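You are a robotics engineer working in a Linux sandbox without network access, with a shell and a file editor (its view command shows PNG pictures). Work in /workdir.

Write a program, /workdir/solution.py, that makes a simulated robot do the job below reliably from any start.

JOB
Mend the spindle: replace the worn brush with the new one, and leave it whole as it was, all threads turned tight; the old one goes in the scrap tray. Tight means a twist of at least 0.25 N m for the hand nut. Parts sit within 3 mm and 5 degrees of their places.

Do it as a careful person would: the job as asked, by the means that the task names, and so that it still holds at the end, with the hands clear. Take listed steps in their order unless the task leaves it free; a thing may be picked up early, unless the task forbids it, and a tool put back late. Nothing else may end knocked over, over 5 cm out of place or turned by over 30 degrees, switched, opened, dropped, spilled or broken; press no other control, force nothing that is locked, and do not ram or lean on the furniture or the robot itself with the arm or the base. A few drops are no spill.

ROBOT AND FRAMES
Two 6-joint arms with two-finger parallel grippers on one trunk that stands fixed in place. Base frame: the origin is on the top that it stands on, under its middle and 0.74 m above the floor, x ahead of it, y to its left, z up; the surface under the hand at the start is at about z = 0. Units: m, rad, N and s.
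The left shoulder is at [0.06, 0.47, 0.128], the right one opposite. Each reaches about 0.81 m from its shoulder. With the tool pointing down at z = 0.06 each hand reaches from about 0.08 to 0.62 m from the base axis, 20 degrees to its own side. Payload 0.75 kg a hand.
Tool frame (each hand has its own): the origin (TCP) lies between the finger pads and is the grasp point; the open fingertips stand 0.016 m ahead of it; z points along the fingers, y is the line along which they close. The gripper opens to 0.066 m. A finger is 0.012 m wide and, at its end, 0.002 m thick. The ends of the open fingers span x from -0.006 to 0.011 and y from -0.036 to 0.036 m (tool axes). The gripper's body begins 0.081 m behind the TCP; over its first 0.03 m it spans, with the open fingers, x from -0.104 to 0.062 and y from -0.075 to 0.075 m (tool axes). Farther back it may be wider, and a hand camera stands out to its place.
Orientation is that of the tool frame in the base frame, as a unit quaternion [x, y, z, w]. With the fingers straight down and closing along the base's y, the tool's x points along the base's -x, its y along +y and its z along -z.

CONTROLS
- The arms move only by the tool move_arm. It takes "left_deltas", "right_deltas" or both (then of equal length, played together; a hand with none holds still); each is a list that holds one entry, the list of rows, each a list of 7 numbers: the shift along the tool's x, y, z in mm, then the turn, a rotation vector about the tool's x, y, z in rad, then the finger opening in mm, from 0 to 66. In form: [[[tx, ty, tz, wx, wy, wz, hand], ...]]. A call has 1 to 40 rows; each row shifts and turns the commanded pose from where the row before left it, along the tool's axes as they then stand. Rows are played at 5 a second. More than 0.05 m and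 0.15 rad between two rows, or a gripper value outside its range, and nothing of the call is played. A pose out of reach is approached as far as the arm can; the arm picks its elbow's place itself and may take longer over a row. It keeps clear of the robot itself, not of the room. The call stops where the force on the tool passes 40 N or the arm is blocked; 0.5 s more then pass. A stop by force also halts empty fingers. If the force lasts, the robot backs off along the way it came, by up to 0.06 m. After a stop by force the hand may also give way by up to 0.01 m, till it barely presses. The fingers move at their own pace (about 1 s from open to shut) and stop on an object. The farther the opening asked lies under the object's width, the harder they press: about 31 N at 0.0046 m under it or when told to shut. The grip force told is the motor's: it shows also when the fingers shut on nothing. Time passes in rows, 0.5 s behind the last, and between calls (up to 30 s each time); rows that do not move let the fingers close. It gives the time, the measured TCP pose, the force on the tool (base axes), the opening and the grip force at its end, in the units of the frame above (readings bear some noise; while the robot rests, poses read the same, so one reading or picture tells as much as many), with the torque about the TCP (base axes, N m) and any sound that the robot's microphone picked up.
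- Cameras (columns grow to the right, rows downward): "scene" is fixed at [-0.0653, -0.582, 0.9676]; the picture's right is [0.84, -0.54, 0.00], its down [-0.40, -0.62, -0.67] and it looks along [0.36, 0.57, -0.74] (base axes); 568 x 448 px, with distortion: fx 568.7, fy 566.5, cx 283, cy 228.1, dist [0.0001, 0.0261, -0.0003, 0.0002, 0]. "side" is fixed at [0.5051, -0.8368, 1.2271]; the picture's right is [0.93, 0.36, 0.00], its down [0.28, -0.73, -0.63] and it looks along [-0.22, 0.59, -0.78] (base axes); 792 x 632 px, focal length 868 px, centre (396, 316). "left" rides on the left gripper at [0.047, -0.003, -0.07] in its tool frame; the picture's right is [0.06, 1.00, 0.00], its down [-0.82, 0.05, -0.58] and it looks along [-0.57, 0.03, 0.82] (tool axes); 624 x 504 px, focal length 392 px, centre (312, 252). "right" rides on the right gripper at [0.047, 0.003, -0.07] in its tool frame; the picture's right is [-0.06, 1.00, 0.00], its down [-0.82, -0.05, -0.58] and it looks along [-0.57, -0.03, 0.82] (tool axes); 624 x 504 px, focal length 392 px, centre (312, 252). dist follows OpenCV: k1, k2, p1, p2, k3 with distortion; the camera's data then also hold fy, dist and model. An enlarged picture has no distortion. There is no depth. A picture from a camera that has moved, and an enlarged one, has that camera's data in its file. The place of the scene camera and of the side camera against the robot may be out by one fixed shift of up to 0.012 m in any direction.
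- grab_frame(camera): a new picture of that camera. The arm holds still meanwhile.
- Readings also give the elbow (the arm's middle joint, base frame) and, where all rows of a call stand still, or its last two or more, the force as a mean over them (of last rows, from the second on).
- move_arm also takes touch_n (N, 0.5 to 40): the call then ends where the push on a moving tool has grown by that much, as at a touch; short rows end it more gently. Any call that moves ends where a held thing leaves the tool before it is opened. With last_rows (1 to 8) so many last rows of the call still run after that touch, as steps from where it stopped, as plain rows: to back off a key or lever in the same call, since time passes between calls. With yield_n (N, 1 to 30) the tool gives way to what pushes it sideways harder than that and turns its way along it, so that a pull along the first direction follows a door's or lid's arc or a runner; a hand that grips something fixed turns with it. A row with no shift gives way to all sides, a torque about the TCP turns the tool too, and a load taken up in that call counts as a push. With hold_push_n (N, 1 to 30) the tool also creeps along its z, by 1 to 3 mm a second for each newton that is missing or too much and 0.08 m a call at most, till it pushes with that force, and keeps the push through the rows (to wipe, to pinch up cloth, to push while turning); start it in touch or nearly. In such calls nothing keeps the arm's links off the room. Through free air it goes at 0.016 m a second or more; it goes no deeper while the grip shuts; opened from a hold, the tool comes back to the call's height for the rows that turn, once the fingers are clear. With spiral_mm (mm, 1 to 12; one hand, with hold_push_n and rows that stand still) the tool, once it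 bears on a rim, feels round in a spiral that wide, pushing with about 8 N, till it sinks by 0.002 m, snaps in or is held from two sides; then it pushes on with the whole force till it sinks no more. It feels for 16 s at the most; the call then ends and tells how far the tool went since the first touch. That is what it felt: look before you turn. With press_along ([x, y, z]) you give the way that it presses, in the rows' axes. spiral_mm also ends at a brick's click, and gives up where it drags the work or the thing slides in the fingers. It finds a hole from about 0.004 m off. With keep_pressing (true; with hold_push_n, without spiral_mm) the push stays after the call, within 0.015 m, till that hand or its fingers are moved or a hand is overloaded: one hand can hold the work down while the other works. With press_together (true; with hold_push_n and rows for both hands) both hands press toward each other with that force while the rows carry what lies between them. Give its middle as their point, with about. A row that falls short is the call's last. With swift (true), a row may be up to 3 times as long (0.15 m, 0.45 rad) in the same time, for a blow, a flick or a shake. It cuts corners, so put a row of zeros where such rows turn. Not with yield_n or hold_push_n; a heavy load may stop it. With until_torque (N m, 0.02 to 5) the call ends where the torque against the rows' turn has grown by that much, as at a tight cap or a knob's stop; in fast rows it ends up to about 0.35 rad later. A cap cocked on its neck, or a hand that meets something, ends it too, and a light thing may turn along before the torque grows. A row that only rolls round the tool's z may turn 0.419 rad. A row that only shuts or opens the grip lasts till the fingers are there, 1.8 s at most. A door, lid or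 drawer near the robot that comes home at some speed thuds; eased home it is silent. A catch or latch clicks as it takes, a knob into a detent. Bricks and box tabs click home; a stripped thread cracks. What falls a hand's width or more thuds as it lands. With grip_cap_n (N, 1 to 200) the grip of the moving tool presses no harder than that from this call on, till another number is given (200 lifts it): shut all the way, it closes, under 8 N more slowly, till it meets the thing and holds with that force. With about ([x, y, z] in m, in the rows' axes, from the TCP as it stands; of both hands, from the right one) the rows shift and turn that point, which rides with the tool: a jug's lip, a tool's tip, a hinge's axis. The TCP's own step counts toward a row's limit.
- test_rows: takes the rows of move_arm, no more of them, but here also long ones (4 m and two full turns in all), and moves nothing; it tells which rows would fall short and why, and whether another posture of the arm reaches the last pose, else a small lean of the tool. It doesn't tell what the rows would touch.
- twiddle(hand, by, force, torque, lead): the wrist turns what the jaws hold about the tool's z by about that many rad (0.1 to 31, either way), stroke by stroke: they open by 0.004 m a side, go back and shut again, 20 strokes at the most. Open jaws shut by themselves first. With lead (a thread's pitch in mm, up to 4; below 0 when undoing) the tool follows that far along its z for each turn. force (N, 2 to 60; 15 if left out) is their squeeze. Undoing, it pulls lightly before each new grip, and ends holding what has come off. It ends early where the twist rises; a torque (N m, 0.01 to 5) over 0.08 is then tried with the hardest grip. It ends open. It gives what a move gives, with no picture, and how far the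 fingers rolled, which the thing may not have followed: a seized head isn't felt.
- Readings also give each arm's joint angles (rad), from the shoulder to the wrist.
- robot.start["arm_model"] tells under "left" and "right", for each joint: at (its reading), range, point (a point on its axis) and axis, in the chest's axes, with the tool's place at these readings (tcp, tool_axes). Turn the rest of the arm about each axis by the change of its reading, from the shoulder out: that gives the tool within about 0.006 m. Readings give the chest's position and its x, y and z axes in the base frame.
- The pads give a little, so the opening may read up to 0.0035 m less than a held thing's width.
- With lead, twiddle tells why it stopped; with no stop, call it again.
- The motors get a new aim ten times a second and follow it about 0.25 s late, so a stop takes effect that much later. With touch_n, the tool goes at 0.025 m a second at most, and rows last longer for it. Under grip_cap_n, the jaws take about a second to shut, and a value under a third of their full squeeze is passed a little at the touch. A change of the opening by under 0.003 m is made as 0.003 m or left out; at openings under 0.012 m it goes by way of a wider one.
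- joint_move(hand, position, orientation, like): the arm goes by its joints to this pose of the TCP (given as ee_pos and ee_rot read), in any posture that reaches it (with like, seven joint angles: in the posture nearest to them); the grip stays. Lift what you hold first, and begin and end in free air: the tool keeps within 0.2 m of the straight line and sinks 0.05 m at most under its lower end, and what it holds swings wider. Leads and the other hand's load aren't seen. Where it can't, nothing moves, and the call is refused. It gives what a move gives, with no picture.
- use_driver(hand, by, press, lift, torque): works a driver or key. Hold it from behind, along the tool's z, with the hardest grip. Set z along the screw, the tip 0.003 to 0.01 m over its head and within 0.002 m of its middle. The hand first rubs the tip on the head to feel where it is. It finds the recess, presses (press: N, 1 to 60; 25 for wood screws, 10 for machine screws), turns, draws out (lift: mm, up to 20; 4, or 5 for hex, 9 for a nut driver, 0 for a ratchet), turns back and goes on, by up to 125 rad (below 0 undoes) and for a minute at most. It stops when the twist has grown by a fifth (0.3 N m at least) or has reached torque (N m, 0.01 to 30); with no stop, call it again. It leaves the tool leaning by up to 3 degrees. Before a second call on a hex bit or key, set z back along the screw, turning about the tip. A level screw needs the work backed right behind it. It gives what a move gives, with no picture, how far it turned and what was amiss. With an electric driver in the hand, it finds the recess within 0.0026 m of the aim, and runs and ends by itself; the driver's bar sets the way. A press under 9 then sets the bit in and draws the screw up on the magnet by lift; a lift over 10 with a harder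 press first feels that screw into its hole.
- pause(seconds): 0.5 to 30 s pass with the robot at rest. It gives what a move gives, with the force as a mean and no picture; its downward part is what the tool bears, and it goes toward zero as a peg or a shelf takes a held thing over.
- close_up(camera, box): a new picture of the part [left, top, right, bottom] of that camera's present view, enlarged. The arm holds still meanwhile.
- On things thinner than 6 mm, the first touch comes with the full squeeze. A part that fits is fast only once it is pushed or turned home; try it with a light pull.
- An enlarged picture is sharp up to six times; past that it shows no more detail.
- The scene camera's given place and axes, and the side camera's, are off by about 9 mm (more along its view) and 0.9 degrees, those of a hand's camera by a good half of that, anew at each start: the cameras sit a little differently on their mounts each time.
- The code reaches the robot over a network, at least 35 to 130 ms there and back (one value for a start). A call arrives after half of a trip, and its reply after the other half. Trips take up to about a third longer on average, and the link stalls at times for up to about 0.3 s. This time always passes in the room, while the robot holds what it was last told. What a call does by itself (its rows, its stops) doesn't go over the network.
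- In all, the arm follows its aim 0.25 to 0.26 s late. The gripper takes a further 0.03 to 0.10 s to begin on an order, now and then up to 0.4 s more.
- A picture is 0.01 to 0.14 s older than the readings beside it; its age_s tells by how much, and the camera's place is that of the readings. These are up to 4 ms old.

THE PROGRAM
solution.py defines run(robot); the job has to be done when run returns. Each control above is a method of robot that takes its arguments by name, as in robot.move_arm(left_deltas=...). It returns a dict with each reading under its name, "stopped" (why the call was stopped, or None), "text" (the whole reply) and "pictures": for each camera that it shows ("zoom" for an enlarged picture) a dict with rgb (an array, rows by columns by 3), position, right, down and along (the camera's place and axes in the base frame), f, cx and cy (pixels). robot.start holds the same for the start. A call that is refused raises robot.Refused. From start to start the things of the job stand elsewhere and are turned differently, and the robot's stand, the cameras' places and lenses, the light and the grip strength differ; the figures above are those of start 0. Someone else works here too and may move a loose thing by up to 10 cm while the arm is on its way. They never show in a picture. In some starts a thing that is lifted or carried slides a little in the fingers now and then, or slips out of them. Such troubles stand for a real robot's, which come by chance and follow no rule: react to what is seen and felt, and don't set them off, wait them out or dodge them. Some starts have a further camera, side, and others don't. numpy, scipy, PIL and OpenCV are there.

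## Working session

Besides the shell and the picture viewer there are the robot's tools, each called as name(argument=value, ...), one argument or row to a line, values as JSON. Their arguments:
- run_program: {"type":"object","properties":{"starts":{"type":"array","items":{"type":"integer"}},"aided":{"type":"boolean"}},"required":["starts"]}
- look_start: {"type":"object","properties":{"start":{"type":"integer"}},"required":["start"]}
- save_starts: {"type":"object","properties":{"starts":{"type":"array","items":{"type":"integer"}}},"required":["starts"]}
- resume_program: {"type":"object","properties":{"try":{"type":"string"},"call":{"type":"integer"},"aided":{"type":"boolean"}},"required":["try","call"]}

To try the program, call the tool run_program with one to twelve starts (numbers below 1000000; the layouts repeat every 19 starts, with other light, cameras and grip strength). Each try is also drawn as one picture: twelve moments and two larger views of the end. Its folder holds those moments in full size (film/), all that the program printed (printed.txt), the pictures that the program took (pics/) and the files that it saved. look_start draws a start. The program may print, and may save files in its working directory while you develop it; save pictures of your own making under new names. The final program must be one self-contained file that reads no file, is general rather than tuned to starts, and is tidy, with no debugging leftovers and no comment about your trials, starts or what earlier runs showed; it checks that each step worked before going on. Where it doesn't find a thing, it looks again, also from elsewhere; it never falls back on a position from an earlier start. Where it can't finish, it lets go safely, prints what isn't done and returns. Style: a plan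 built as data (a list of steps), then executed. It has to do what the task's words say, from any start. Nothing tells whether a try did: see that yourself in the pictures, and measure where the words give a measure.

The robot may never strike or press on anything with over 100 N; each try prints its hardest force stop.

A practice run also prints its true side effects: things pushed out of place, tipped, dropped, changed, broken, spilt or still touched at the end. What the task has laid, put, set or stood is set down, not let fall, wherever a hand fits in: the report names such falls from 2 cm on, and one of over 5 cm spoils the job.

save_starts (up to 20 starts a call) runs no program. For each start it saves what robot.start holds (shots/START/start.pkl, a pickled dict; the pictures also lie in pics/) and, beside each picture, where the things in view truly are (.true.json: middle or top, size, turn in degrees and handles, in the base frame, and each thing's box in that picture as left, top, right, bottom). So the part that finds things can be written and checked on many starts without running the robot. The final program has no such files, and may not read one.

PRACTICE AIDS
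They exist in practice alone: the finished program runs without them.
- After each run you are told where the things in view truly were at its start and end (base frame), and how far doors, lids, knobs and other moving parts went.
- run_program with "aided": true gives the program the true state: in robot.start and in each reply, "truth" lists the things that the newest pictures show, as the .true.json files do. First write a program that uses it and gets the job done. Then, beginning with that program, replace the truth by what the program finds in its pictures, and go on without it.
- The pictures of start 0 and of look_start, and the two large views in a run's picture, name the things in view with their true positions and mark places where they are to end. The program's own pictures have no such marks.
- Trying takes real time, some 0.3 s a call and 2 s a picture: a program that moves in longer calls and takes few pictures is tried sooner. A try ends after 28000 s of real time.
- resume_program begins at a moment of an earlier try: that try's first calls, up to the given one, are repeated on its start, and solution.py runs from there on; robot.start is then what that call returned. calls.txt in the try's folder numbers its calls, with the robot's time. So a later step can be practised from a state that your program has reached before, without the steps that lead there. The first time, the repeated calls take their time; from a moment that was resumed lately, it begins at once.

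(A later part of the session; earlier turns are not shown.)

```bash
cd /workdir && sed -n 520,870p src/e_job.py
```

```text
    def lower_onto(self, place, slack):
        """Set the held part down at place, by feel. Tells whether it came to rest there."""
        self.go(self.hand, self.carrying(place + 0.015 * UP))
        self.bear_down(4, place[2])
        return abs(self.underside[2] - place[2]) < slack

    def bear_down(self, force, height):
        """Let the held part sink, down to about this height, till something bears it."""
        arm = self.hand
        for _ in range(12):
            before = self.underside[2]
            arm.press(force, arm.still(int(np.clip((before - height) / (2.5 * MM), 5, 20))))
            self.check_hold(arm)
            if before - self.underside[2] < 1.5 * MM or self.underside[2] < height - 0.015:
                return

    # ---- taking parts

    def take_from_spindle(self, name):
        arm = self.arm_for(name)
        if name == NUT:
            self.unscrew(arm)
        elif self.is_seated(name):
            self.grasp(arm, name, upright(arm.shaft() + UP * SEAT[name]), tilt_for(name))
        else:
            raise Trouble(f"the {name} can't be made out on the spindle")
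        self.stack.remove(name)
        self.draw_off()
        self.see_held()

    def draw_off(self):
        """Lift the held part along the shaft till it is clear of the tip."""
        for _ in range(6):
            self.go(self.hand, self.carrying(flat(self.hand.shaft()) + UP * (TIP + 0.016)), stride=0.012)
            if self.underside[2] > TIP + 0.008:
                return
        raise Trouble(f"the {self.part} does not come off the shaft")

    def choose_grip(self, name, pose):
        """The cost and the way of taking a part that lies at pose: the arm, its heading and its tilt. Where
        that is not the grip that the work needs, also the tilt at which to lay it down again, else None."""
        own, place, options = self.arm_for(name), footing(name, pose).p, []
        for arm in self.arms:
            for yaw in {round(aligned(name, pose, yaw), 4) for _, yaw in headings(arm, place)}:
                for tilt in {tilt_for(name), 0.0, SLANT, LEAN_BACK}:
                    cost, after = 4 if arm is own else 8, tilt
                    if way_up(pose) == 1 and tilt == tilt_for(name) and arm is own:
                        cost, after = 0, None
                    elif way_up(pose) < 1 and tilt in (SLANT, LEAN_BACK):
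                        if way_up(pose) == -1 or tilt * heading(yaw) @ pose.axis < 0:
                            cost, after = cost - 4, SLANT + LEAN_BACK - tilt
                    options.append((cost + abs(yaw - arm.bearing(place) - 0.05), (arm, yaw, tilt, after)))
        reliefs = {arm: self.relief(self.things(arm)) for arm in self.arms}

        def extra(choice):
            arm, yaw, tilt, _ = choice
            way = [view_pose(place, place[2] + 0.1, yaw, tilt), grip_pose(name, pose, yaw, tilt)]
            return hindrance(arm, way, reliefs[arm])

        return cheapest(options, extra)

    def look_closely(self, arm, station, name, expected):
        """Measure a loose part from station. Gives its pose if it lies as expected; else notes how it lies."""
        self.stand_back(self.other(arm))
        self.travel(arm, station)
        pose = self.see_loose(arm, name, footing(name, expected).p, 0.02, expected)
        if pose is None:
            raise Trouble(f"the {name} is not where it lay")
        if pose.axis @ expected.axis > 0.9:
            return pose
        self.loose[name] = pose
        return None

    def take_from_table(self, name):
        """Take a loose part. One that lies awkwardly is first moved, and turned upright."""
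        for _ in range(6):
            expected = self.loose.pop(name)
            place = self.last_place = footing(name, expected).p
            if way_up(expected) < 1 and name not in RINGS:
                self.turn_over(name, expected)
                continue
            _, (arm, self.yaw, tilt, after) = self.choose_grip(name, expected)
            pose = self.look_closely(arm, view_pose(place, place[2] + 0.1, self.yaw, tilt), name, expected)
            if pose:
                self.grasp(arm, name, pose, tilt)
                self.go(arm, arm.tool.shifted(0.04 * UP))
                if after is None:
                    return
                self.tilt = after
                self.lay_aside(name)
        raise Trouble(f"the {name} can't be brought upright")

    def turn_over(self, name, expected):
        """Pinch an upturned disc at its rim, roll it over, and lay it down."""
        reliefs = {arm: self.relief(self.things(arm)) for arm in self.arms}
        options = [(cost + 4 * (arm is not self.arm_for(name)), (arm, yaw, side))
                   for arm in self.arms for cost, yaw in headings(arm, expected.p) for side in (-1, 1)]
        _, (arm, *way) = cheapest(options, lambda c: hindrance(c[0], pinch_way(name, expected, *c[1:]), reliefs[c[0]]))
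        self.tilt, side, thickness = PINCH, way[1], widest(name).high - widest(name).low
        place = self.free_spot(arm, name, True)
        _, yaw = cheapest(headings(arm, place),
                          lambda yaw: hindrance(arm, [laying_pose(name, place, yaw, -side)], reliefs[arm]))
        pose = self.look_closely(arm, pinch_way(name, expected, *way)[0], name, expected)
        if pose is None:
            return
        for goal in pinch_way(name, pose, *way)[1:]:
            self.go(arm, goal)
        arm.grip(0)
        self.go(arm, arm.tool.shifted(0.06 * UP), stride=0.01)
        if not 0.3 * thickness < arm.opening < thickness + 5 * MM:
            raise Trouble(f"the fingers did not close on the rim of the {name}")
        goal, bearing = laying_pose(name, place, yaw, -side), arm.bearing(place)
        self.go(arm, lifted(arm.tool, 0.29))
        self.travel(arm, Pose(arm.point(bearing, 0.25, 0.3), aim(bearing, 0)))
        self.travel(arm, goal.shifted(0.02 * UP))
        self.go(arm, goal)
        arm.grip(thickness / MM + 25)
        self.go(arm, arm.tool.raised(-0.04))
        arm.grip(OPEN)
        self.loose[name] = Pose(place)

    # ---- putting parts

    def lay_aside(self, name):
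        """Set the held part down on the table; one that will lie on its side, so that it is easily righted."""
        arm, yaw = self.hand, None
        lying = way_up(Pose(R=aim(0, self.tilt)) @ self.held) < 1
        place = self.free_spot(arm, name, lying or self.tilt or tilt_for(name))
        if lying:
            relief = self.relief(self.things(arm))
            _, yaw = cheapest(headings(arm, place, 0.3), lambda yaw: (
                hindrance(arm, [self.carrying(place, yaw)], relief)
                + 2 * self.choose_grip(name, self.carrying(place, yaw) @ self.held)[0]))
        self.carry(place, 0.04, yaw)
        if not self.lower_onto(place, 0.015):
            self.bare &= np.linalg.norm(BENCH - place, axis=-1) > 0.03
            raise Trouble(f"the {name} did not come to rest on the table")
        self.loose[name] = (arm.tool @ self.held).shifted(-UP * self.underside[2])
        self.let_go()

    def scrap(self, name):
        place = self.tray + UP * TRAY_FLOOR
        self.carry(place, 0.06)
        if not self.lower_onto(place, 0.012):
            self.tray = None
            raise Trouble(f"the {name} did not come to rest in the tray")
        self.let_go()
        if not self.is_scrapped(place):
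            raise Trouble(f"the {name} is not seen in the tray")

    def slide_on(self, name):
        self.carry(self.hand.spindle, TIP + 0.025)
        self.thread_onto_shaft(SEAT[name])
        self.let_go()
        if not self.is_seated(name):
            raise Trouble(f"the {name} is not seen in its place")
        self.stack.append(name)

    def enters(self, ahead, left):
        """Lower the held part over the shaft's tip, this far (mm) off its middle. Tells whether the tip went in."""
        target = flat(self.hand.shaft()) + turn(UP * self.yaw) @ [ahead, left, 0] * MM
        for above in (13, 9, 5, 2, -8):
            height = max(min(TIP + above * MM, self.underside[2] - 2 * MM), TIP - 8 * MM)
            self.go(self.hand, self.carrying(target + UP * height))
            if self.underside[2] < TIP - 3.5 * MM:
                return True
        self.draw_off()
        self.see_held()
        return False

    def thread_onto_shaft(self, seat):
        """Find the shaft's tip with the held part's hole, and let it sink to the height seat.
        Where it catches on the step under the thread, feel round."""
        arm = self.hand
        self.see_held()
        if not any(self.enters(*offset) for offset in [(0, 0), (-1.5, 0), (1.5, 0), (-3, 0), (3, 0), (0, 2), (0, -2)]):
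            raise Trouble(f"the {self.part} does not go onto the shaft")
        for _ in range(4):
            self.bear_down(5, seat)
            if self.underside[2] < seat + 3 * MM:
                return
            arm.press(8, arm.still(3), spiral_mm=3)
            self.check_hold(arm)
        raise Trouble(f"the {self.part} did not slide home")

    # ---- the nut

    def grasp_nut(self, arm, roll):
        """Grip the nut on its thread, with the wrist turned to about this roll."""
        self.stand_back(self.other(arm))
        self.face_spindle(arm, CARRY, 0.0)
        for share in (0.5, 1):
            self.yaw = arm.bearing(arm.spindle) + share * roll
            self.go(arm, Pose(arm.spindle + UP * CARRY, aim(self.yaw, 0)))
            view, fit = self.see_spindle(arm)
        nut = fit_nut(view, (fit.pose if fit else Pose(arm.shaft())).raised(SEAT[NUT] + self.nut_rise))
        if not nut.good():
            raise Trouble("the hand nut can't be made out on the spindle")
        self.nut_yaw = yaw_of(nut.pose)
        self.grasp(arm, NUT, self.nut_pose(arm), 0.0)

    def nut_pose(self, arm):
        return upright(arm.shaft() + UP * (SEAT[NUT] + self.nut_rise), self.nut_yaw)

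    def turn_nut(self, arm, angle, step=0.41, push=None, **options):
        """Turn the held nut, following its thread. Gives the reason if the turn was stopped."""
        before = arm.roll
        rows = arm.roll_rows(angle, step, PITCH * angle / (2 * np.pi))
        stopped = arm.press(push, rows, **options) if push else arm.play(rows, **options)
        self.nut_rise = np.clip(self.nut_rise + PITCH * (arm.roll - before) / (2 * np.pi), 0, THREAD)
        self.nut_yaw += arm.roll - before
        self.yaw = arm.bearing(arm.spindle) + arm.roll
        return stopped

    def regrip(self, arm, roll):
        """Let go of the nut, turn back by whole flats to near this roll, and grip it again."""
        angle = np.trunc((roll - arm.roll) / (np.pi / 4)) * np.pi / 4
        self.yaw = yaw_of(Pose(R=arm.tool.R @ DOWNWARD)) + angle
        arm.grip(52)
        arm.play(arm.roll_rows(angle))
        arm.settle(grip_pose(NUT, self.nut_pose(arm), self.yaw, 0.0), 1.2 * MM, 2)
        self.close_on(arm, NUT, self.nut_pose(arm), 0.0)

    def comes_away(self, arm):
        """Pull lightly on the held nut; it stays where it was if the thread holds it."""
        start = arm.tool.p[2]
        for pulls in (1, 2):
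            arm.play([[0, 0, -5, 0, 0, 0, 0]] * 2)
            self.check_hold(arm)
            if arm.tool.p[2] - start < (2.5 * MM, 9 * MM)[pulls - 1]:
                arm.play([[0, 0, 4.5 * pulls, 0, 0, 0, 0]] * 2)
                return False
        return True

    def unscrew(self, arm):
        self.grasp_nut(arm, -ROLL + 0.2)
        for _ in range(14):
            self.turn_nut(arm, ROLL - arm.roll)
            if self.nut_rise > 0.75 * THREAD and self.comes_away(arm):
                return
            self.regrip(arm, -ROLL)
        raise Trouble("the hand nut does not come off")

    def start_on_thread(self, name):
        arm = self.hand
        self.carry(arm.spindle, TIP + 0.025)
        self.yaw += ROLL
        self.go(arm, self.carrying(arm.spindle + UP * (TIP + 0.025)))
        self.thread_onto_shaft(SEAT[NUT] + THREAD)
        self.nut_rise = THREAD
        self.turn_nut(arm, -ROLL - arm.roll, push=4, until_torque=0.3)
        if self.comes_away(arm):
            raise Trouble("the thread did not catch")
        self.stack.append(name)

    def tighten(self):
        arm = self.near
        if self.hand is None:
            self.grasp_nut(arm, ROLL - 0.2)
        for _ in range(14):
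            if arm.roll < 0.6 - ROLL:
                self.regrip(arm, ROLL)
            near_seat = self.nut_rise < 1.5 * PITCH
            if self.turn_nut(arm, -ROLL - arm.roll, 0.15 if near_seat else 0.41, until_torque=0.2):
                while arm.roll > -ROLL:
                    arm.play(arm.roll_rows(-0.04) + arm.still(2))
                    if arm.torque[2] > TIGHT:
                        self.nut_rise = 0.0
                        self.let_go()
                        return
        raise Trouble("the hand nut does not get tight")

    # ---- whole steps

    def bring(self, name, put):
        """Take the part from wherever it is, and put it where it has to go."""
        if self.tray is None:
            self.look_for_tray()
        if name not in self.stack and name not in self.loose:
            self.find_again(name)
        if name in self.stack and put is Job.slide_on:
            return
        (self.take_from_spindle if name in self.stack else self.take_from_table)(name)
        put(self, name)

    def finish(self):
        seated = self.is_seated(NUT)
        for arm in self.arms:
            self.stand_back(arm)
        if not seated:
            raise Trouble("the hand nut is not seen in its place")

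    def regain(self):
        """After a trouble: lift the hands clear, and lay down what they carry."""
        if self.part in self.stack:
            self.hand = None
        for arm in self.arms:
            if arm is not self.hand and arm.fingers != OPEN:
                arm.grip(OPEN)
            if arm is self.hand and np.linalg.norm(flat(self.underside - arm.spindle)) < 0.01:
                self.draw_off()
            elif arm.tool.p[2] < CARRY - 0.01:
                self.go(arm, arm.tool.shifted(0.02 * UP), lifted(arm.tool, CARRY + 0.01))
        if self.hand:
            self.lay_aside(self.part)

    def give_up(self):
        self.regain()
        for arm in self.arms:
            self.stand_back(arm)


PLAN = [
    ("find the things", Job.survey),
    *[(f"take off the {name}", Job.bring, name, Job.lay_aside) for name in reversed(UPPER)],
    ("put the worn brush in the scrap tray", Job.bring, WORN, Job.scrap),
    *[(f"put on the {name}", Job.bring, name, Job.slide_on) for name in [NEW, *UPPER[:-1]]],
    ("start the hand nut on its thread", Job.bring, NUT, Job.start_on_thread),
    ("turn the hand nut tight", Job.tighten),
    ("check the spindle and draw the hands back", Job.finish),
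]
ATTEMPTS = 6


def attempt(job, what, step, *arguments):
    """Carry out one step, anew if it goes wrong. Tells whether it worked."""
    for count in range(ATTEMPTS):
        try:
            if count:
                job.regain()
            step(job, *arguments)
            return True
        except (Trouble, job.robot.Refused) as trouble:
            print(f"Trying to {what}: {trouble}.")
    return False


def run(robot):
    job = Job(robot)
    for done, step in enumerate(PLAN):
        if not attempt(job, *step):
            attempt(job, "let go safely", Job.give_up)
            print("Not done: " + "; ".join(what for what, *_ in PLAN[done:]) + ".")
            return
    print("The spindle is mended.")
```

```bash
cd /workdir && cat src/b_model.py src/c_vision.py | head -560
```

```text
# ---------------------------------------------------------------- the parts

BLACK, GREY, CREAM, RED = (38, 37, 36), (56, 55, 53), (165, 160, 135), (140, 50, 52)
STEEL, BRASS, BLUE = (150, 150, 150), (150, 105, 25), (45, 70, 105)
WOOD, STRAW, BRISTLE = (160, 114, 66), (152, 116, 66), (112, 84, 46)
TABLE, YELLOW, HOLE = (122, 96, 72), (165, 125, 20), (30, 24, 18)


class Solid:
    """An upright cylinder, or an eight-sided prism, of a part (sizes in mm)."""

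    def __init__(self, radius, low, high, colour, crisp=True, sides=0):
        self.radius, self.low, self.high = radius * MM, low * MM, high * MM
        self.colour, self.crisp, self.sides = colour, crisp, sides


def hub(colour):
    return [Solid(25.3, -0.1, 17.9, colour), Solid(18.1, 17.9, 30.5, colour), Solid(6.1, -0.2, 30.6, HOLE)]


def brush(bristles, core, wood):
    return [Solid(50, 2, 14.5, bristles, False), Solid(43, 1.7, 16.2, core, False), Solid(24.9, 0, 1.7, wood),
            Solid(24.9, 16.2, 18.1, wood), Solid(18.1, 18.1, 30.5, wood), Solid(6.1, -0.2, 30.6, HOLE)]


SHAPES = {
    "base": [Solid(55, 0, 10, BLUE, False), Solid(22, 10, 34, BLUE, False),
             Solid(22, 34, 40, STEEL), Solid(5.8, 40, 177, STEEL), Solid(4.5, 177, 180, STEEL)],
    "worn brush": brush(BLACK, GREY, BLACK),
    "new brush": brush(BRISTLE, STRAW, WOOD),
    "spacer": [Solid(19.2, 0, 14.1, BRASS), Solid(6.2, -0.1, 14.2, HOLE)],
    "felt disc": [Solid(51, 0, 17.7, RED), *hub(BLACK)],
    "cotton mop": [Solid(51, 0, 17.7, CREAM), *hub(BLACK)],
    "clamp flange": [Solid(28.5, 0, 4, STEEL), Solid(15.7, 4, 16.9, STEEL), Solid(6.2, -0.1, 17, HOLE)],
    "hand nut": [Solid(11.7, 0, 5.9, STEEL), Solid(20.6, 5.9, 20.5, BLACK, sides=8),
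                 Solid(6.2, -0.1, 20.6, HOLE)],
}
SEAT = {"base": 0.0, "worn brush": 40.2 * MM, "new brush": 40.2 * MM, "spacer": 70.8 * MM,
        "felt disc": 85 * MM, "cotton mop": 115.5 * MM, "clamp flange": 146 * MM,
        "hand nut": 162.9 * MM}


def stack_shape(names):
    """The solids of the base and of these parts, seated on it."""
    return [Solid(s.radius / MM, (s.low + SEAT[n]) / MM, (s.high + SEAT[n]) / MM,
                  s.colour, s.crisp, s.sides)
            for n in ["base", *names] for s in SHAPES[n]]


def hull(solids):
    """Some points round the rims of the solids."""
    return np.array([s.radius * heading(a) + UP * z for s in solids
                     for z in (s.low, s.high) for a in np.arange(8) * np.pi / 4])


def cast(solids, origin, rays, up):
    """For each ray in the solids' frame: the distance to the first hit, and its colour lit from up."""
    origin = np.broadcast_to(origin, rays.shape)
    depth = np.full(len(rays), np.inf)
    colour = np.zeros((len(rays), 3))
    safe = np.where(np.abs(rays[:, 2]) < 1e-9, 1e-9, rays[:, 2])
    a = (rays[:, :2] ** 2).sum(1) + 1e-12
    b = (origin[:, :2] * rays[:, :2]).sum(1)
    c = (origin[:, :2] ** 2).sum(1)
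    for s in solids:
        if s.sides:
            angles = (np.arange(s.sides // 2) + 0.5) * 2 * np.pi / s.sides
            normals = np.array([np.cos(angles), np.sin(angles)])
            half = s.radius * np.cos(np.pi / s.sides)
            speed, start = rays[:, :2] @ normals + 1e-12, origin[:, :2] @ normals
            t0, t1 = (-half - start) / speed, (half - start) / speed
            enter, leave = np.minimum(t0, t1).max(1), np.maximum(t0, t1).min(1)
        else:
            root = np.sqrt(np.maximum(b * b - a * (c - s.radius ** 2), 0))
            enter, leave = (-b - root) / a, (-b + root) / a
        z0, z1 = (s.low - origin[:, 2]) / safe, (s.high - origin[:, 2]) / safe
        cap = np.minimum(z0, z1)
        first = np.maximum(enter, cap)
        hit = (first < np.minimum(leave, np.maximum(z0, z1))) & (first > 0) & (first < depth)
        outward = unit((origin[hit] + first[hit, None] * rays[hit])[:, :2])
        lit = np.where(cap[hit] > enter[hit], -np.sign(safe[hit]) * up[2], outward @ up[:2])
        depth[hit] = first[hit]
        colour[hit] = (0.73 + 0.26 * lit[:, None]) * s.colour
    return depth, colour


def outline(solids, eye):
    """Points and tangents on the rims of the solids and on their sides as seen from eye."""
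    points, tangents = [], []

    def segment(a, b, count):
        u = (np.arange(count)[:, None] + 1.0) / (count + 1)
        points.append(a + u * (b - a))
        tangents.append(np.tile(unit(b - a), (count, 1)))

    for s in solids:
        if not s.crisp:
            continue
        low, high = UP * s.low, UP * s.high
        count = int(np.clip((s.high - s.low) / (1.2 * MM), 0, 50))
        if s.sides:
            corners = [s.radius * heading(2 * np.pi * k / s.sides) for k in range(s.sides + 1)]
            for a, b in zip(corners, corners[1:]):
                segment(a + low, b + low, 8)
                segment(a + high, b + high, 8)
                segment(a + low, a + high, count)
            continue
        angles = np.linspace(0, 2 * np.pi, int(30 + 2000 * s.radius), endpoint=False)
        ring = np.c_[np.cos(angles), np.sin(angles), 0 * angles]
        for level in (low, high):
            points.append(s.radius * ring + level)
            tangents.append(np.cross(UP, ring))
        away = np.hypot(eye[0], eye[1])
        if away > 1.2 * s.radius and count:
            for sign in (-1, 1):
                side = s.radius * heading(np.arctan2(eye[1], eye[0]) + sign * np.arccos(s.radius / away))
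                segment(side + low, side + high, count)
    return np.vstack(points), np.vstack(tangents)


# ---------------------------------------------------------------- seeing

def tones(rgb):
    """Log brightness and two log colour ratios: a colour cast only shifts them."""
    r, g, b = np.moveaxis(np.log(np.asarray(rgb, np.float32) + 12), -1, 0)
    return np.stack([(r + g + b) / 3, 2.5 * (r - g), 1.5 * (g - b)], -1)


class View:
    """A picture with its camera. free marks the pixels that the own fingers leave open."""

    def __init__(self, picture, pose=None):
        self.f, self.centre = picture["f"], np.array([picture["cx"], picture["cy"]])
        self.rgb = np.ascontiguousarray(picture["rgb"][..., :3])
        if picture.get("dist") is not None:
            def lens(fy):
                return np.array([[self.f, 0, self.centre[0]], [0, fy, self.centre[1]], [0, 0, 1]])
            self.rgb = cv2.undistort(self.rgb, lens(picture.get("fy", self.f)),
                                     np.array(picture["dist"], float), None, lens(self.f))
        axes = np.c_[picture["right"], picture["down"], picture["along"]]
        self.pose = pose or Pose(picture["position"], turn(rotvec(axes)))
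        self.size = np.array(self.rgb.shape[1::-1])
        self.free = np.ones(self.rgb.shape[:2], np.uint8)
        self.soft = np.sqrt(cv2.GaussianBlur(self.rgb.astype(np.float32), (0, 0), 0.9) + 4)

    def project(self, points):
        local = self.pose.inv(points)
        return self.centre + self.f * local[..., :2] / np.maximum(local[..., 2:], 1e-3)

    def rays(self, pixels):
        xy = (np.asarray(pixels, float) - self.centre) / self.f
        return unit(np.concatenate([xy, np.ones_like(xy[..., :1])], -1)) @ self.pose.R.T

    def on_plane(self, pixels, height):
        rays = self.rays(pixels)
        return self.pose.p + rays * (height - self.pose.p[2]) / np.minimum(rays[..., 2:], -1e-3)

    def shows(self, pixels, margin=3):
        inside = np.all((pixels > margin) & (pixels < self.size - margin), -1)
        x, y = np.moveaxis(np.clip(pixels, 0, self.size - 1).astype(int), -1, 0)
        return inside & (self.free[y, x] > 0)

    def sample(self, pixels):
        x, y = np.moveaxis((pixels - 0.5).astype(np.float32), -1, 0)
        return cv2.remap(self.soft, x.copy(), y.copy(), cv2.INTER_LINEAR, borderMode=cv2.BORDER_REPLICATE)

    def normals(self, points, tangents):
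        along = unit(self.project(points + 1e-4 * tangents) - self.project(points))
        return np.c_[along[:, 1], -along[:, 0]]

    def find_edges(self, pixels, normals, reach, sign):
        """The offset along each normal of the best edge (brighter ahead where sign > 0).
        A long search is blurred, so that it passes over fine lines."""
        pitch = max(0.5, reach / 12)
        count = int(np.ceil(reach / pitch)) + 3
        steps = np.arange(-count, count + 1) * pitch
        line = self.sample(pixels[:, None] + steps[:, None] * normals[:, None])
        if reach > 4:
            line = cv2.GaussianBlur(line, (9, 1), reach / pitch / 8, borderType=cv2.BORDER_REPLICATE)
        change, steps = line[:, 2:] - line[:, :-2], steps[1:-1]
        power = np.linalg.norm(change, axis=2)
        peak = (power[:, 1:-1] >= power[:, :-2]) & (power[:, 1:-1] > power[:, 2:])
        peak &= change[:, 1:-1].sum(2) * sign[:, None] >= 0
        score = peak * np.minimum(power[:, 1:-1], 2.5) * np.exp(-(steps[1:-1] / reach) ** 2)
        best, rows = score.argmax(1) + 1, np.arange(len(score))
        before, at, after = (power[rows, best + k] for k in (-1, 0, 1))
        offset = steps[best] + 0.5 * pitch * (before - after) / np.minimum(before - 2 * at + after, -1e-6)
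        return offset, (score.max(1) > 0) & (at > 0.2)


def paint(view, pixels, things, floor=None):
    """Distance and expected colour at these pixels for things = [(solids, pose), ...]."""
    rays = view.rays(pixels)
    depth, colour = np.full(len(rays), np.inf), np.zeros((len(rays), 3))
    owner = np.full(len(rays), -1)
    if floor is not None:
        colour[:] = floor
    for k, (solids, pose) in enumerate(things):
        d, c = cast(solids, pose.inv(view.pose.p), rays @ pose.R, UP @ pose.R)
        nearer = d < depth
        depth[nearer], colour[nearer], owner[nearer] = d[nearer], c[nearer], k
    return depth, colour, owner


def model_edges(view, solids, pose, others=()):
    """The edges of a part that this view should show: points, pixels, normals, contrast sign."""
    local, tangents = outline(solids, pose.inv(view.pose.p))
    pixels = view.project(pose(local))
    keep = view.shows(pixels)
    local, tangents, pixels = local[keep], tangents[keep], pixels[keep]
    points = pose(local)
    normals = view.normals(points, tangents @ pose.R.T)
    away = np.linalg.norm(points - view.pose.p, axis=1)
    things = [(solids, pose), *others]
    gap = normals * 0.25 * MM * view.f / away[:, None]
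    d0, c0, k0 = paint(view, pixels - gap, things)
    d1, c1, k1 = paint(view, pixels + gap, things)
    seen = (paint(view, pixels, things)[0] > away - 1.5 * MM) & (np.maximum(d0, d1) > away - 1.5 * MM)
    known = (k0 >= 0) & (k1 >= 0)
    contrast = tones(c1) - tones(c0)
    keep = seen & ((k0 == 0) | (k1 == 0)) & (~known | (np.linalg.norm(contrast, axis=1) > 0.15))
    sign = np.where(known & (np.abs(contrast[:, 0]) > 0.55), np.sign(contrast[:, 0]), 0)
    return local[keep], pixels[keep], normals[keep], sign[keep]


def nudged(pose, x, pivot):
    """pose shifted by x[:3] (mm) and turned by x[3:] (degrees) about its own point pivot."""
    R = pose.R @ turn(np.radians(x[3:]))
    return Pose(pose(pivot + x[:3] * MM) - R @ pivot, R)


def solve(residuals, x, spread, scale, rounds=4):
    """Robust least squares from x, with a prior of this spread about zero."""
    prior = np.diag(1.0 / np.asarray(spread, float) ** 2)
    for _ in range(rounds):
        r = residuals(x)
        J = np.stack([(residuals(x + 1e-3 * e) - r) / 1e-3 for e in np.eye(len(x))], 1)
        weight = 0.5 / (1 + (r / scale) ** 2)
        information = J.T @ (J * weight[:, None]) + prior
        x = x - np.linalg.solve(information, J.T @ (weight * r) + prior @ x)
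    return x, np.sqrt(np.diag(np.linalg.inv(information)))


class Fit:
    """A measured pose, the share of the expected edges found there, and its uncertainty."""

    def __init__(self, pose, share, count, spread):
        self.pose, self.share, self.count, self.spread = pose, share, count, spread

    def good(self, share=0.5):
        return self.share >= share and self.count >= 25


def track(views, solids, pose, shift=10.0, lean=3.0, others=(), reach=2.5):
    """Pull a part's model onto the edges in the views. shift (mm) and lean (degrees) are the
    doubt in the given pose; reach (mm) is how far the first edge search goes."""
    pivot = UP * np.mean([s.high for s in solids if s.crisp])
    spin = 30.0 if any(s.sides for s in solids) else 1e-3
    x, doubt = np.zeros(6), np.full(6, np.inf)
    for share in (1, 1, 1, 0.7, 0.5, 0.3, 0.15, 0)[0 if reach > 2 else 2:]:
        now, matches, total = nudged(pose, x, pivot), [], 0
        for view in views:
            local, pixels, normals, sign = model_edges(view, solids, now, others)
            if len(local) < 3:
                continue
            per_mm = MM * view.f / np.linalg.norm(now(pivot) - view.pose.p)
            offset, found = view.find_edges(pixels, normals, max(2.0, share * reach * per_mm, 0.4 * per_mm), sign)
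            target = pixels + offset[:, None] * normals
            matches.append((view, local[found], target[found], normals[found], max(1.0, per_mm / 3)))
            total += len(local)
        if sum(len(m[1]) for m in matches) < 12:
            return Fit(pose, 0.0, 0, doubt)

        def residuals(y):
            at = nudged(pose, y, pivot)
            return np.concatenate([((v.project(at(P)) - q) * n).sum(1) / k for v, P, q, n, k in matches])

        x, doubt = solve(residuals, x, [shift] * 3 + [lean, lean, spin], 0.5 + reach * share)
    close = int((np.abs(residuals(x)) < 1.0).sum())
    return Fit(nudged(pose, x, pivot), close / total, close, doubt)


def match(view, solids, pose, reach, others=(), floor=TABLE, zooms=(0.9, 1.0, 1.1)):
    """Slide a drawing of the part over the picture, up to reach (m) from pose.
    Gives the best place and its correlation."""
    corners = pose(hull(solids))
    middle = corners.mean(0)
    away = np.linalg.norm(middle - view.pose.p)
    pixels = view.project(corners)
    step = max(1.0, np.sqrt(np.prod(np.ptp(pixels, axis=0))) / 70)
    size = np.round(view.size / step).astype(int)
    step = view.size / size
    free = cv2.resize(view.free.astype(np.float32), tuple(size), interpolation=cv2.INTER_AREA)
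    image = tones(cv2.resize(view.rgb, tuple(size), interpolation=cv2.INTER_AREA))
    span = int(min(reach * view.f / away / step[0], size.max())) + 1
    best = (-1.0, pose)
    for zoom in zooms:
        trial = pose.shifted((middle - view.pose.p) * (zoom - 1))
        box = view.project(corners + trial.p - pose.p) / step
        low = np.maximum(box.min(0) - 8, -span).astype(int)
        high = np.minimum(box.max(0) + 8, size + span).astype(int)
        if np.any(high - low < 8):
            continue
        grid = np.stack(np.meshgrid(np.arange(low[0], high[0]), np.arange(low[1], high[1])), -1)
        _, colour, owner = paint(view, (grid.reshape(-1, 2) + 0.5) * step, [(solids, trial), *others], floor)
        owner = owner.reshape(grid.shape[:2])
        drawing = cv2.GaussianBlur(tones(colour.reshape(*owner.shape, 3)), (0, 0), 0.6)
        weight = (owner == 0).astype(np.float32)
        rim = cv2.dilate(weight, cv2.getStructuringElement(cv2.MORPH_ELLIPSE, (13, 13)))
        weight = np.maximum(weight, 0.7 * rim * ((owner > 0) | (floor is not None))).astype(np.float32)
        if weight.sum() < 30:
            continue
        shift = np.float32([[1, 0, span - low[0]], [0, 1, span - low[1]]])
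        window = tuple(high - low + 2 * span)
        valid, scene = cv2.warpAffine(free, shift, window), cv2.warpAffine(image, shift, window)

        def slide(a, b):
            return cv2.matchTemplate(np.float32(a), np.float32(b), cv2.TM_CCORR).astype(float)

        area = np.maximum(slide(valid, weight), 1e-3)
        cross = seen = drawn = 0
        for k in range(3):
            a, b = scene[..., k] - image[..., k].mean(), drawing[..., k] - drawing[..., k].mean()
            sum_a, sum_b = slide(valid * a, weight), slide(valid, weight * b)
            cross += slide(valid * a, weight * b) - sum_a * sum_b / area
            seen += slide(valid * a * a, weight) - sum_a ** 2 / area
            drawn += slide(valid, weight * b * b) - sum_b ** 2 / area
        seen, drawn = np.maximum(seen, 1e-3 * area), np.maximum(drawn, 1e-3 * area)
        score = cross / np.maximum(np.sqrt(seen * drawn), 0.4 * (seen + drawn))
        score *= np.minimum(1, area / (0.5 * weight.sum())) * (area > 0.2 * weight.sum())
        y, x = np.unravel_index(score.argmax(), score.shape)
        if score[y, x] > best[0]:
            centre = view.project(middle)
            R = swing(view.rays(centre), view.rays(centre + (np.array([x, y]) - span) * step))
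            moved = middle + trial.p - pose.p - view.pose.p
            best = (float(score[y, x]), trial.shifted(R @ moved - moved))
    return best[1], best[0]


def refine(view, solids, pose, others=()):
    """The best fit from near pose. Close rims are easily taken for each other, so it starts
    from several depths and heights."""
    ray = unit(pose(UP * max(s.high for s in solids) / 2) - view.pose.p)
    fits = []
    for depth, height in [(0, 0), (4, 0), (-4, 0), (2, -2), (8, -2), (-2, -3), (2, 2), (8, 1)]:
        fit = track([view], solids, pose.shifted(ray * depth * MM).raised(height * MM), 5, 2, others,
                    1.5 if fits else 2.5)
        fits.append(track([view], solids, fit.pose, 30, 15, others, 1.5))
        if len(fits) >= 3 and any(fit.good(0.85) for fit in fits):
            break
    return max(fits, key=lambda fit: fit.share)


def locate(view, solids, guess, reach, others=(), floor=None):
    """The pose of a part that stands upright within reach (m) of guess."""
    near = refine(view, solids, guess, others) if reach <= 5 * MM else None
    if near and near.good(0.75):
        return near
    pose, _ = match(view, solids, guess, max(reach, 0.02), others, floor)
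    pose, _ = match(view, solids, pose, 0.01, others, floor, (0.95, 1.0, 1.05))
    for _ in range(2):
        fit = track([view], solids, pose, 20, 5, others, 5)
        pose = fit.pose
        if fit.good(0.65):
            break
    fit = refine(view, solids, pose, others)
    return near if near and near.share > fit.share else fit


def identify(view, solids, guesses, reach, others):
    """In which of these poses a part lies, within reach (m), or whether it leans on something from one
    of them. Gives the fit, or None if the part is not there."""
    def rated(starts):
        fits = [locate(view, solids, pose, 0.01, others, TABLE) for pose in starts]
        return [(fit, match(view, solids, fit.pose, 0, others, zooms=(1.0,))[1]) for fit in fits]

    def best(items):
        """By the edges found, by the colours, and by whether it rests on the table."""
        most = max(fit.count for fit, _ in items) + 1
        return items[np.argmax([fit.share * np.sqrt(fit.count / most) + likeness
                                - min(abs(fit.pose(hull(solids))[:, 2].min() - 3 * MM) / 0.04, 0.3)
                                for fit, likeness in items])]

    rough = sorted((match(view, solids, guess, reach, others) for guess in guesses), key=lambda item: -item[1])
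    items = rated([pose for pose, score in rough[:4] if score > 0.25])
    if not items:
        return None
    if not best(items)[0].good(0.8):
        middle = UP * max(s.high for s in solids) / 2
        items += rated([nudged(pose, np.r_[0, 0, 0, 22 * heading(k * np.pi / 3)], middle)
                        for pose, score in rough[:2] if score > 0.4 for k in range(6)])
    fit, likeness = best(items)
    return fit if fit.good(0.55) and likeness > 0.4 and fit.share + likeness > 1.25 else None


def candidates(view, solids, rests=(Pose(),)):
    """Places on the table where this view may show a part, lying in one of these poses:
    [(correlation, place), ...]."""
    found, middle = [], UP * max(s.high for s in solids) / 2
    for rest in rests:
        for u in np.stack(np.meshgrid(np.arange(5) + 0.5, np.arange(4) + 0.5), -1).reshape(-1, 2) / [5, 4]:
            guess = flat(view.on_plane(u * view.size, rest(middle)[2]))
            if on_bench(guess, 0.15):
                cell = 0.75 * view.size[0] / 5 / view.f * np.linalg.norm(guess - view.pose.p)
                for reach in (cell, 0.02):
                    pose, score = match(view, solids, rest.shifted(guess), reach, zooms=(1.0,))
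                    guess = flat(view.on_plane(view.project(pose(middle)), rest(middle)[2]))
                    if score < 0.3 or not on_bench(guess):
                        break
                else:
                    found.append((score, guess))
    return sorted(found, key=lambda item: -item[0])


def mask_things(view, things):
    """Blank out the things that are known already."""
    grid = np.stack(np.meshgrid(*(np.arange(2, size, 4) for size in view.size)), -1)
    vacant = paint(view, grid.reshape(-1, 2), things)[2].reshape(grid.shape[:2]) < 0
    view.free *= cv2.resize(vacant.astype(np.uint8), tuple(view.size), interpolation=cv2.INTER_NEAREST)


# The table within the arms' reach, as a grid of cells.
CELL = 5 * MM
BENCH = np.stack(np.meshgrid(np.arange(-0.1, 0.75, CELL), np.arange(-0.95, 0.95, CELL), [0.0]), -1)[:, :, 0]
TRAY_SIDE, TRAY_RIM, TRAY_FLOOR = 0.15, 0.026, 0.004


def on_bench(point, margin=0.0):
    return bool(np.all((point[:2] > BENCH[0, 0, :2] - margin) & (point[:2] < BENCH[-1, -1, :2] + margin)))


def cell_of(points):
    """The index of the cells under these points."""
    index = np.round((points - BENCH[0, 0]) / CELL).astype(int)
    return np.clip(index[..., 1], 0, BENCH.shape[0] - 1), np.clip(index[..., 0], 0, BENCH.shape[1] - 1)


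def bench_tones(view, height=0.0):
    """For each cell: its tones at this height less those of the bare table, and whether it shows."""
    pixels = view.project(BENCH + UP * height)
    shown = view.shows(pixels) & (view.pose.inv(BENCH)[..., 2] > 0.05)
    seen = tones(view.sample(pixels) ** 2 - 4)
    brown = shown & (np.linalg.norm((seen - tones(TABLE))[..., 1:], axis=-1) < 0.35)
    return seen - (np.median(seen[brown], 0) if brown.sum() > 200 else tones(TABLE)), shown


def is_bare(tone):
    return (np.linalg.norm(tone[..., 1:], axis=-1) < 0.15) & (tone[..., 0] > -0.7) & (tone[..., 0] < 0.3)


def is_yellow(tone):
    return (tone[..., 2] > 0.6) & (np.abs(tone[..., 1]) < 0.45)


def is_white(tone):
    return (tone[..., 0] > 0.3) & (tone[..., 1] < -0.15)


def clearance(blocked):
    """For each cell, how far it is to the nearest patch of blocked cells."""
    patches = cv2.morphologyEx(blocked.astype(np.uint8), cv2.MORPH_OPEN, np.ones((2, 2), np.uint8))
    return np.minimum(cv2.distanceTransform(1 - patches, cv2.DIST_L2, 5) * CELL, 1.0)


def find_tray(views):
    """The middle of the yellow square in these views, and the share of it that shows."""
    evidence = np.zeros(BENCH.shape[:2], np.float32)
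    for view in views:
        (foot, foot_shown), (rim, rim_shown) = bench_tones(view, 0.003), bench_tones(view, TRAY_RIM - 0.003)
        evidence += foot_shown & rim_shown & is_yellow(foot) & is_yellow(rim)
        evidence -= foot_shown & is_bare(foot) | rim_shown & is_bare(rim)
    offsets = np.stack(np.mgrid[-22:23, -22:23], -1) * CELL
    scores = []
    for angle in np.radians(np.arange(0, 90, 5)):
        square = np.abs(offsets @ turn(UP * angle)[:2, :2]).max(-1) < TRAY_SIDE / 2
        scores.append(cv2.filter2D(np.clip(evidence, -1, 1), -1, np.float32(square / square.sum()),
                                   borderType=cv2.BORDER_CONSTANT))
    score = np.max(scores, 0)
    return BENCH[score > score.max() - 0.015].mean(0), float(score.max())


# One finger at a closed grip, in tool axes (mm): the tip's corners, and points back along its edges.
TIP_NEAR, TIP_FAR, TIP_OUTER = np.array([[6.9, 0, 16], [-3.1, 0, 16.1], [6.9, 1.55, 16]]) * MM
BACK_FAR, BACK_OUTER = np.array([[-11.8, 0, -36], [19.1, 12.75, -31]]) * MM


def finger_corners(opening, sign):
    corners = np.array([BACK_FAR, TIP_FAR, TIP_NEAR, TIP_OUTER, BACK_OUTER])
    return (corners + [0, opening / 2, 0]) * [1, sign, 1]


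def mask_fingers(view, tool, opening):
    for sign in (-1, 1):
        corners = finger_corners(opening, sign)
        back = corners[[4, 0]] + [[0, sign * 0.03, -0.01], [0, sign * 0.03, -0.01]]
        polygon = view.project(tool(np.vstack([corners, back])))
        cv2.fillPoly(view.free, [np.clip(polygon, -2e4, 2e4).astype(np.int32)], 0)
    view.free = cv2.erode(view.free, np.ones((3, 3), np.uint8), iterations=int(1 + view.f / 200))


def fit_mount(shots, mount):
    """The hand camera's true pose in the tool frame, from the outline of the fingers in
    shots = [(picture, opening), ...]. Gives the pose and the share of edges found."""
    items = []
    for picture, opening in shots:
        points, tangents, outward = [], [], []
        for sign in (-1, 1):
            corners = finger_corners(opening, sign)
            for a, b, count in zip(corners, corners[1:], (30, 16, 2, 30)):
                points.append(np.linspace(a, b, count + 2)[1:-1])
                tangents.append(np.tile(unit(b - a), (count, 1)))
                outward += [sign] * count
        items.append((View(picture, mount), np.vstack(points), np.vstack(tangents), np.array(outward)))

    view, points, tangents, outward = items[0]
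    keep = view.shows(view.project(points), 25)
    normals = (view.normals(points, tangents) * outward[:, None])[keep]
    light = np.log(view.soft.sum(2))
    offsets = np.mgrid[-15:15.1:0.75, -15:15.1:0.75, -16:16.1:2].reshape(3, -1).T
    local = mount.inv(points[keep])[None] - offsets[:, None] * MM
    pixels = view.centre + view.f * local[..., :2] / local[..., 2:]
    out, inside = (np.clip(pixels + k * normals, 0, view.size - 1).astype(int) for k in (3.5, -3.5))
    step = light[out[..., 1], out[..., 0]] - light[inside[..., 1], inside[..., 0]]
    x = np.r_[offsets[np.clip(step, -0.1, 0.3).mean(1).argmax()], 0, 0, 0]
    for reach in (7, 5, 3, 2, 2):
        matches, total = [], 0
        for view, points, tangents, outward in items:
            view.pose = nudged(mount, x, np.zeros(3))
            pixels, normals = view.project(points), view.normals(points, tangents)
            offset, found = view.find_edges(pixels, normals, reach, outward)
            found &= view.shows(pixels)
            total += view.shows(pixels).sum()
            matches.append((view, points[found], (pixels + offset[:, None] * normals)[found], normals[found]))

        def residuals(y):
            for view, *_ in matches:
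                view.pose = nudged(mount, y, np.zeros(3))
            return np.concatenate([((v.project(P) - q) * n).sum(1) * 2 for v, P, q, n in matches])

        x, _ = solve(residuals, x, [5, 5, 5, 0.6, 0.6, 0.6], reach / 2.5)
    return nudged(mount, x, np.zeros(3)), float((np.abs(residuals(x)) < 1.5).sum() / total)
```

```bash
cd /workdir && cat dev/mk.sh dev/ed.py dev/e7.py dev/e10.py dev/e11.py dev/lg.sh; ls runs | tail -20
```

```text
#!/bin/bash
cd /workdir; cat src/[a-y]_*.py dev/dev.py "$@" > solution.py; python3 -c "import ast;ast.parse(open('solution.py').read())"
def edit(p):
    global s,path
    path='/workdir/'+p; s=open(path).read()
def rep(a,b):
    global s
    assert s.count(a)==1,(s.count(a),a)
    s=s.replace(a,b); open(path,'w').write(s)
def between(a,b):
    i=s.index(a); return s[i:s.index(b,i)]
def state(job):
    d={k:v for k,v in vars(job).items() if k not in('robot','arms','near','far','hand','held','slanted')}
    d['slanted']={A.side:y for A,y in job.slanted.items()}
    d['held']=job.held and vars(job.held); d['loose']={k:vars(p) for k,p in job.loose.items()}
    for k in ('near','far','hand'): d[k]=getattr(job,k) and getattr(job,k).side
    d['arms']=[dict(side=A.side,errors=A.errors,spindle=A.spindle,fingers=A.fingers,drag=A.drag,**{k:[vars(s)|dict(read=vars(s.read),seen=vars(s.seen)) for s in getattr(A,k)] for k in('spindle_sightings','table_sightings')}) for A in job.arms]
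    return pickle.dumps(d)
def restore(job,blob):
    d=pickle.loads(blob); by={A.side:A for A in job.arms}
    for a in d.pop('arms'):
        A=by[a['side']]
        for k in('spindle_sightings','table_sightings'):
            L=[]
            for s in a[k]:
                o=Sighting.__new__(Sighting); o.__dict__.update(s,read=Pose(**s['read']),seen=Pose(**s['seen'])); L.append(o)
            a[k]=L
        A.__dict__.update(a)
    for k in ('near','far','hand'): d[k]=d[k] and by[d[k]]
    d['slanted']={by[k]:y for k,y in d['slanted'].items()}
    d['loose']={k:Pose(**p) for k,p in d['loose'].items()}; d['held']=d['held'] and Pose(**d['held']); job.__dict__.update(d)
class Counted:
    def __init__(s,r): s._r=r; s.start=r.start; s.Refused=r.Refused; s.n=0
    def __getattr__(s,k):
        f=getattr(s._r,k)
        def g(**kw):
            r=f(**kw); s.n+=1; return r
        return g
_attempt=attempt; _run=run; STATES={}
def attempt(job,what,step,*args):
    k=[w for w,*_ in ALL].index(what) if what in [w for w,*_ in ALL] else 'x'
    log(f'== {k} {what} (call {job.robot.n})'); STATES[k]=(job.robot.n,state(job))
    return _attempt(job,what,step,*args)
ALL=list(PLAN)
def print(*a):
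    log('!!',*a,f'(call {JOB[0].robot.n})'); builtins.print(str(a[0])[:150],f'@{JOB[0].robot.n}')
_regain=Job.regain
def w_regain(self):
    STATES['r%d'%self.robot.n]=(self.robot.n,state(self)); _regain(self)
Job.regain=w_regain
_init=Job.__init__
def w_init(job,robot):
    if robot.start['clock']>1:
        import glob
        opts=[]
        for src in open('/workdir/tmp/resume.txt').read().split():
          for d in glob.glob(f'/workdir/runs/{src}'):
            if not os.path.exists(d+'/states.pkl') or not os.path.exists(d+'/calls.txt'): continue
            old=pickle.load(open(d+'/states.pkl','rb')); T={int(l.split()[0]):float(l.split()[1]) for l in open(d+'/calls.txt') if l[0].isdigit()}
            steps=[(v[0],k) for k,v in old.items() if isinstance(k,int)]
            for k,v in old.items():
                if k!='start' and k!='x' and v[0] in T: opts.append((abs(T[v[0]]-robot.start['clock']),d,k,k if isinstance(k,int) else max(s for s in steps if s[0]<=v[0])[1]))
        gap,d,k,first=min(opts,key=lambda o:o[0]); key=[] if isinstance(k,int) else [k]; old=pickle.load(open(d+'/states.pkl','rb')); log('resumed',gap,d,k,first)
        now=robot.start; robot.start=old['start']; _init(job,robot); n,blob=old[key[0] if key else first]; restore(job,blob); robot.n=n
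        for A in job.arms: A.read(now)
        PLAN[:]=PLAN[first:]; JOB[0]=job
        if key: job.regain()
    else: _init(job,robot)
    JOB[0]=job; STATES['start']=dict(robot.start)
Job.__init__=w_init
def run(robot):
    try: _run(Counted(robot))
    except Exception as e:
        log('== CRASH',traceback.format_exc()[-900:]); builtins.print('CRASH',repr(e))
    finally:
        for A in JOB[0].arms: log('errors',A.side,A.errors,A.spindle)
        dump(); pickle.dump(MOVES,open('moves.pkl','wb')); pickle.dump(STATES,open('states.pkl','wb'))

_choose=Job.choose_grip
def w_choose(job,name,pose):
    cost,c=_choose(job,name,pose)
    if sys._getframe(1).f_code.co_name=='take_from_table': log(f'  GRIP {name} up={way_up(pose)} at',np.round(footing(name,pose).p*1000),'axis',pose.axis,'->',c[0].side,'yaw-b %.2f tilt %.0f'%(c[1]-c[0].bearing(pose.p),np.degrees(c[2])),c[3] and round(np.degrees(c[3])),'cost %.1f'%cost)
    return cost,c
Job.choose_grip=w_choose
_identify=identify
def identify(view,solids,guesses,reach,others):
    _depth[0]+=2
    try: fit=_identify(view,solids,guesses,reach,others)
    finally: _depth[0]-=2
    f=fit or Fit(guesses[0],0,0,np.zeros(6))
    note(view,solids,f,guesses[0],others,'identify like=%.2f up=%.2f'%(match(view,solids,f.pose,0,others,zooms=(1.0,))[1],f.pose.axis[2])); return fit

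# chaos: drop held parts at random moments
RNG=[None]; CH=dict(left=None,count=0)
PROB={NUT:0.6,'spacer':0.4,'clamp flange':0.35,'cotton mop':0.2,'felt disc':0.2,WORN:0.3,NEW:0.3}; MAXDROPS=5
def truth_of(job,name):
    for cam in ('scene','side','left','right'):
        try: t=tru(job.robot.grab_frame(camera=cam),name)
        except job.robot.Refused: continue
        if t: return [round(v*1000) for v in t['centre']],t.get('tilt')
_c0=Job.close_on
def c_close(job,arm,name,pose,tilt):
    _c0(job,arm,name,pose,tilt)
    if RNG[0] is None: RNG[0]=np.random.default_rng(int(abs(job.robot.start['left_ee_pos'][0]*1e4+job.robot.start['right_ee_pos'][2]*1e6))+SEED)
    f=sys._getframe(2).f_code.co_name
    if sys._getframe(1).f_code.co_name=='regrip': return
    again=CH.get('last')==name; CH['last']=None
    CH['left']=int(RNG[0].integers(2,50)) if RNG[0].random()<PROB[name] and CH['count']<MAXDROPS and not again and not (name==NUT and 'tighten' in [x.name for x in traceback.extract_stack()]) else None
Job.close_on=c_close
_p1=Arm.play
def c_play(self,rows,**o):
    J=JOB[0]; stack=[x.name for x in traceback.extract_stack()]
    if J and J.hand is self and CH['left'] is not None and not o and ('travel' in stack or 'draw_off' in stack or 'take_from_table' in stack) and 'go' in stack:
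        k=CH['left']; CH['left']-=len(rows)
        if CH['left']<0:
            CH['left']=None; CH['count']+=1; CH['last']=J.part
            w=J.width*1000+7
            _p1(self,[list(r) for r in rows[:max(0,k-2)]]+[list(r[:6])+[w] for r in rows[max(0,k-2):k+1]]+[[0]*6+[w]]*2)
            at=np.round(J.underside*1000); _p1(self,self.still(1)); J.robot.pause(seconds=1.5)
            msg=f'DROP {J.part} at {at} -> {truth_of(J,J.part)}'; log(msg); builtins.print(msg)
            return 'slipped'
    return _p1(self,rows,**o)
Arm.play=c_play
SEED=0

# make discs lie upside down, then recover them
def truth_of(job,name):
    for cam in ('scene','side','left','right'):
        try: t=tru(job.robot.grab_frame(camera=cam),name)
        except job.robot.Refused: continue
        if t: return [round(v*1000) for v in t['centre']],t.get('tilt')
def upset(job,name):
    if name not in job.loose: job.find_again(name)
    job.last_place=job.loose[name].p; arm=job.arm_for(name); pose=job.loose.pop(name); job.stand_back(job.other(arm))
    job.yaw=job.approach(arm,pose.p,SLANT); job.travel(arm,view_pose(pose.p,0.1,job.yaw,SLANT))
    pose=job.see_loose(arm,name,pose.p,0.02,pose)
    if pose is None: raise Trouble('gone')
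    job.grasp(arm,name,pose,SLANT)
    job.go(arm,arm.tool.shifted(0.04*UP))
    place=job.free_spot(arm,name,True); b=arm.bearing(place)
    job.travel(arm,Pose(arm.point(b,0.25,0.25),aim(b,0)))
    relief=job.relief(job.things(arm)); h=0.068
    way=lambda yaw:[Pose(place+UP*h,aim(yaw,-1.1)),Pose(place+UP*h+0.06*heading(yaw),aim(yaw,-1.1))]
    _,yaw=cheapest(headings(arm,place),lambda yaw: hindrance(arm,way(yaw),relief))
    job.travel(arm,way(yaw)[0]); job.hand=None; arm.grip(OPEN); job.go(arm,way(yaw)[1],stride=0.01); job.stand_back(arm)
    job.last_place=place; m=f'UPSET {name} {truth_of(job,name)}'; log(m); builtins.print(m)
def after(job,name):
    m=f'AFTER {name} {truth_of(job,name)}'; log(m); builtins.print(m)
def test(name):
    return [(f'upset {name}',upset,name),(f'recover {name}',Job.bring,name,Job.lay_aside),(f'after {name}',after,name)]
PLAN[:]=PLAN[:1]+test(NEW)+PLAN[1:3]+test('clamp flange')+PLAN[3:4]+test('cotton mop')+PLAN[4:5]+test('felt disc')
ALL[:]=PLAN; ATTEMPTS=2
_a2=attempt
def attempt(job,what,*a):
    ok=_a2(job,what,*a)
    if not ok: job.regain()
    return ok or what.startswith(('upset','recover'))
#!/bin/bash
# lg.sh run from to [width]
sed -n "/$2/,/$3/p" /workdir/runs/$1/log.txt | grep -v '^ *$' | sed 's/ q=\[[^]]*\]//; s/  */ /g; s/\[ /[/g; s/ \]/]/g; s/ sp=.*//' | cut -c1-${4:-170}
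023_start8
023_start9
024_start0
024_start10
024_start3
024_start7
025_start0
025_start2
025_start4
025_start7
026_start0
026_start11
026_start2
026_start4
026_start6
026_start8
027_start11
027_start2
027_start4
027_start8
```

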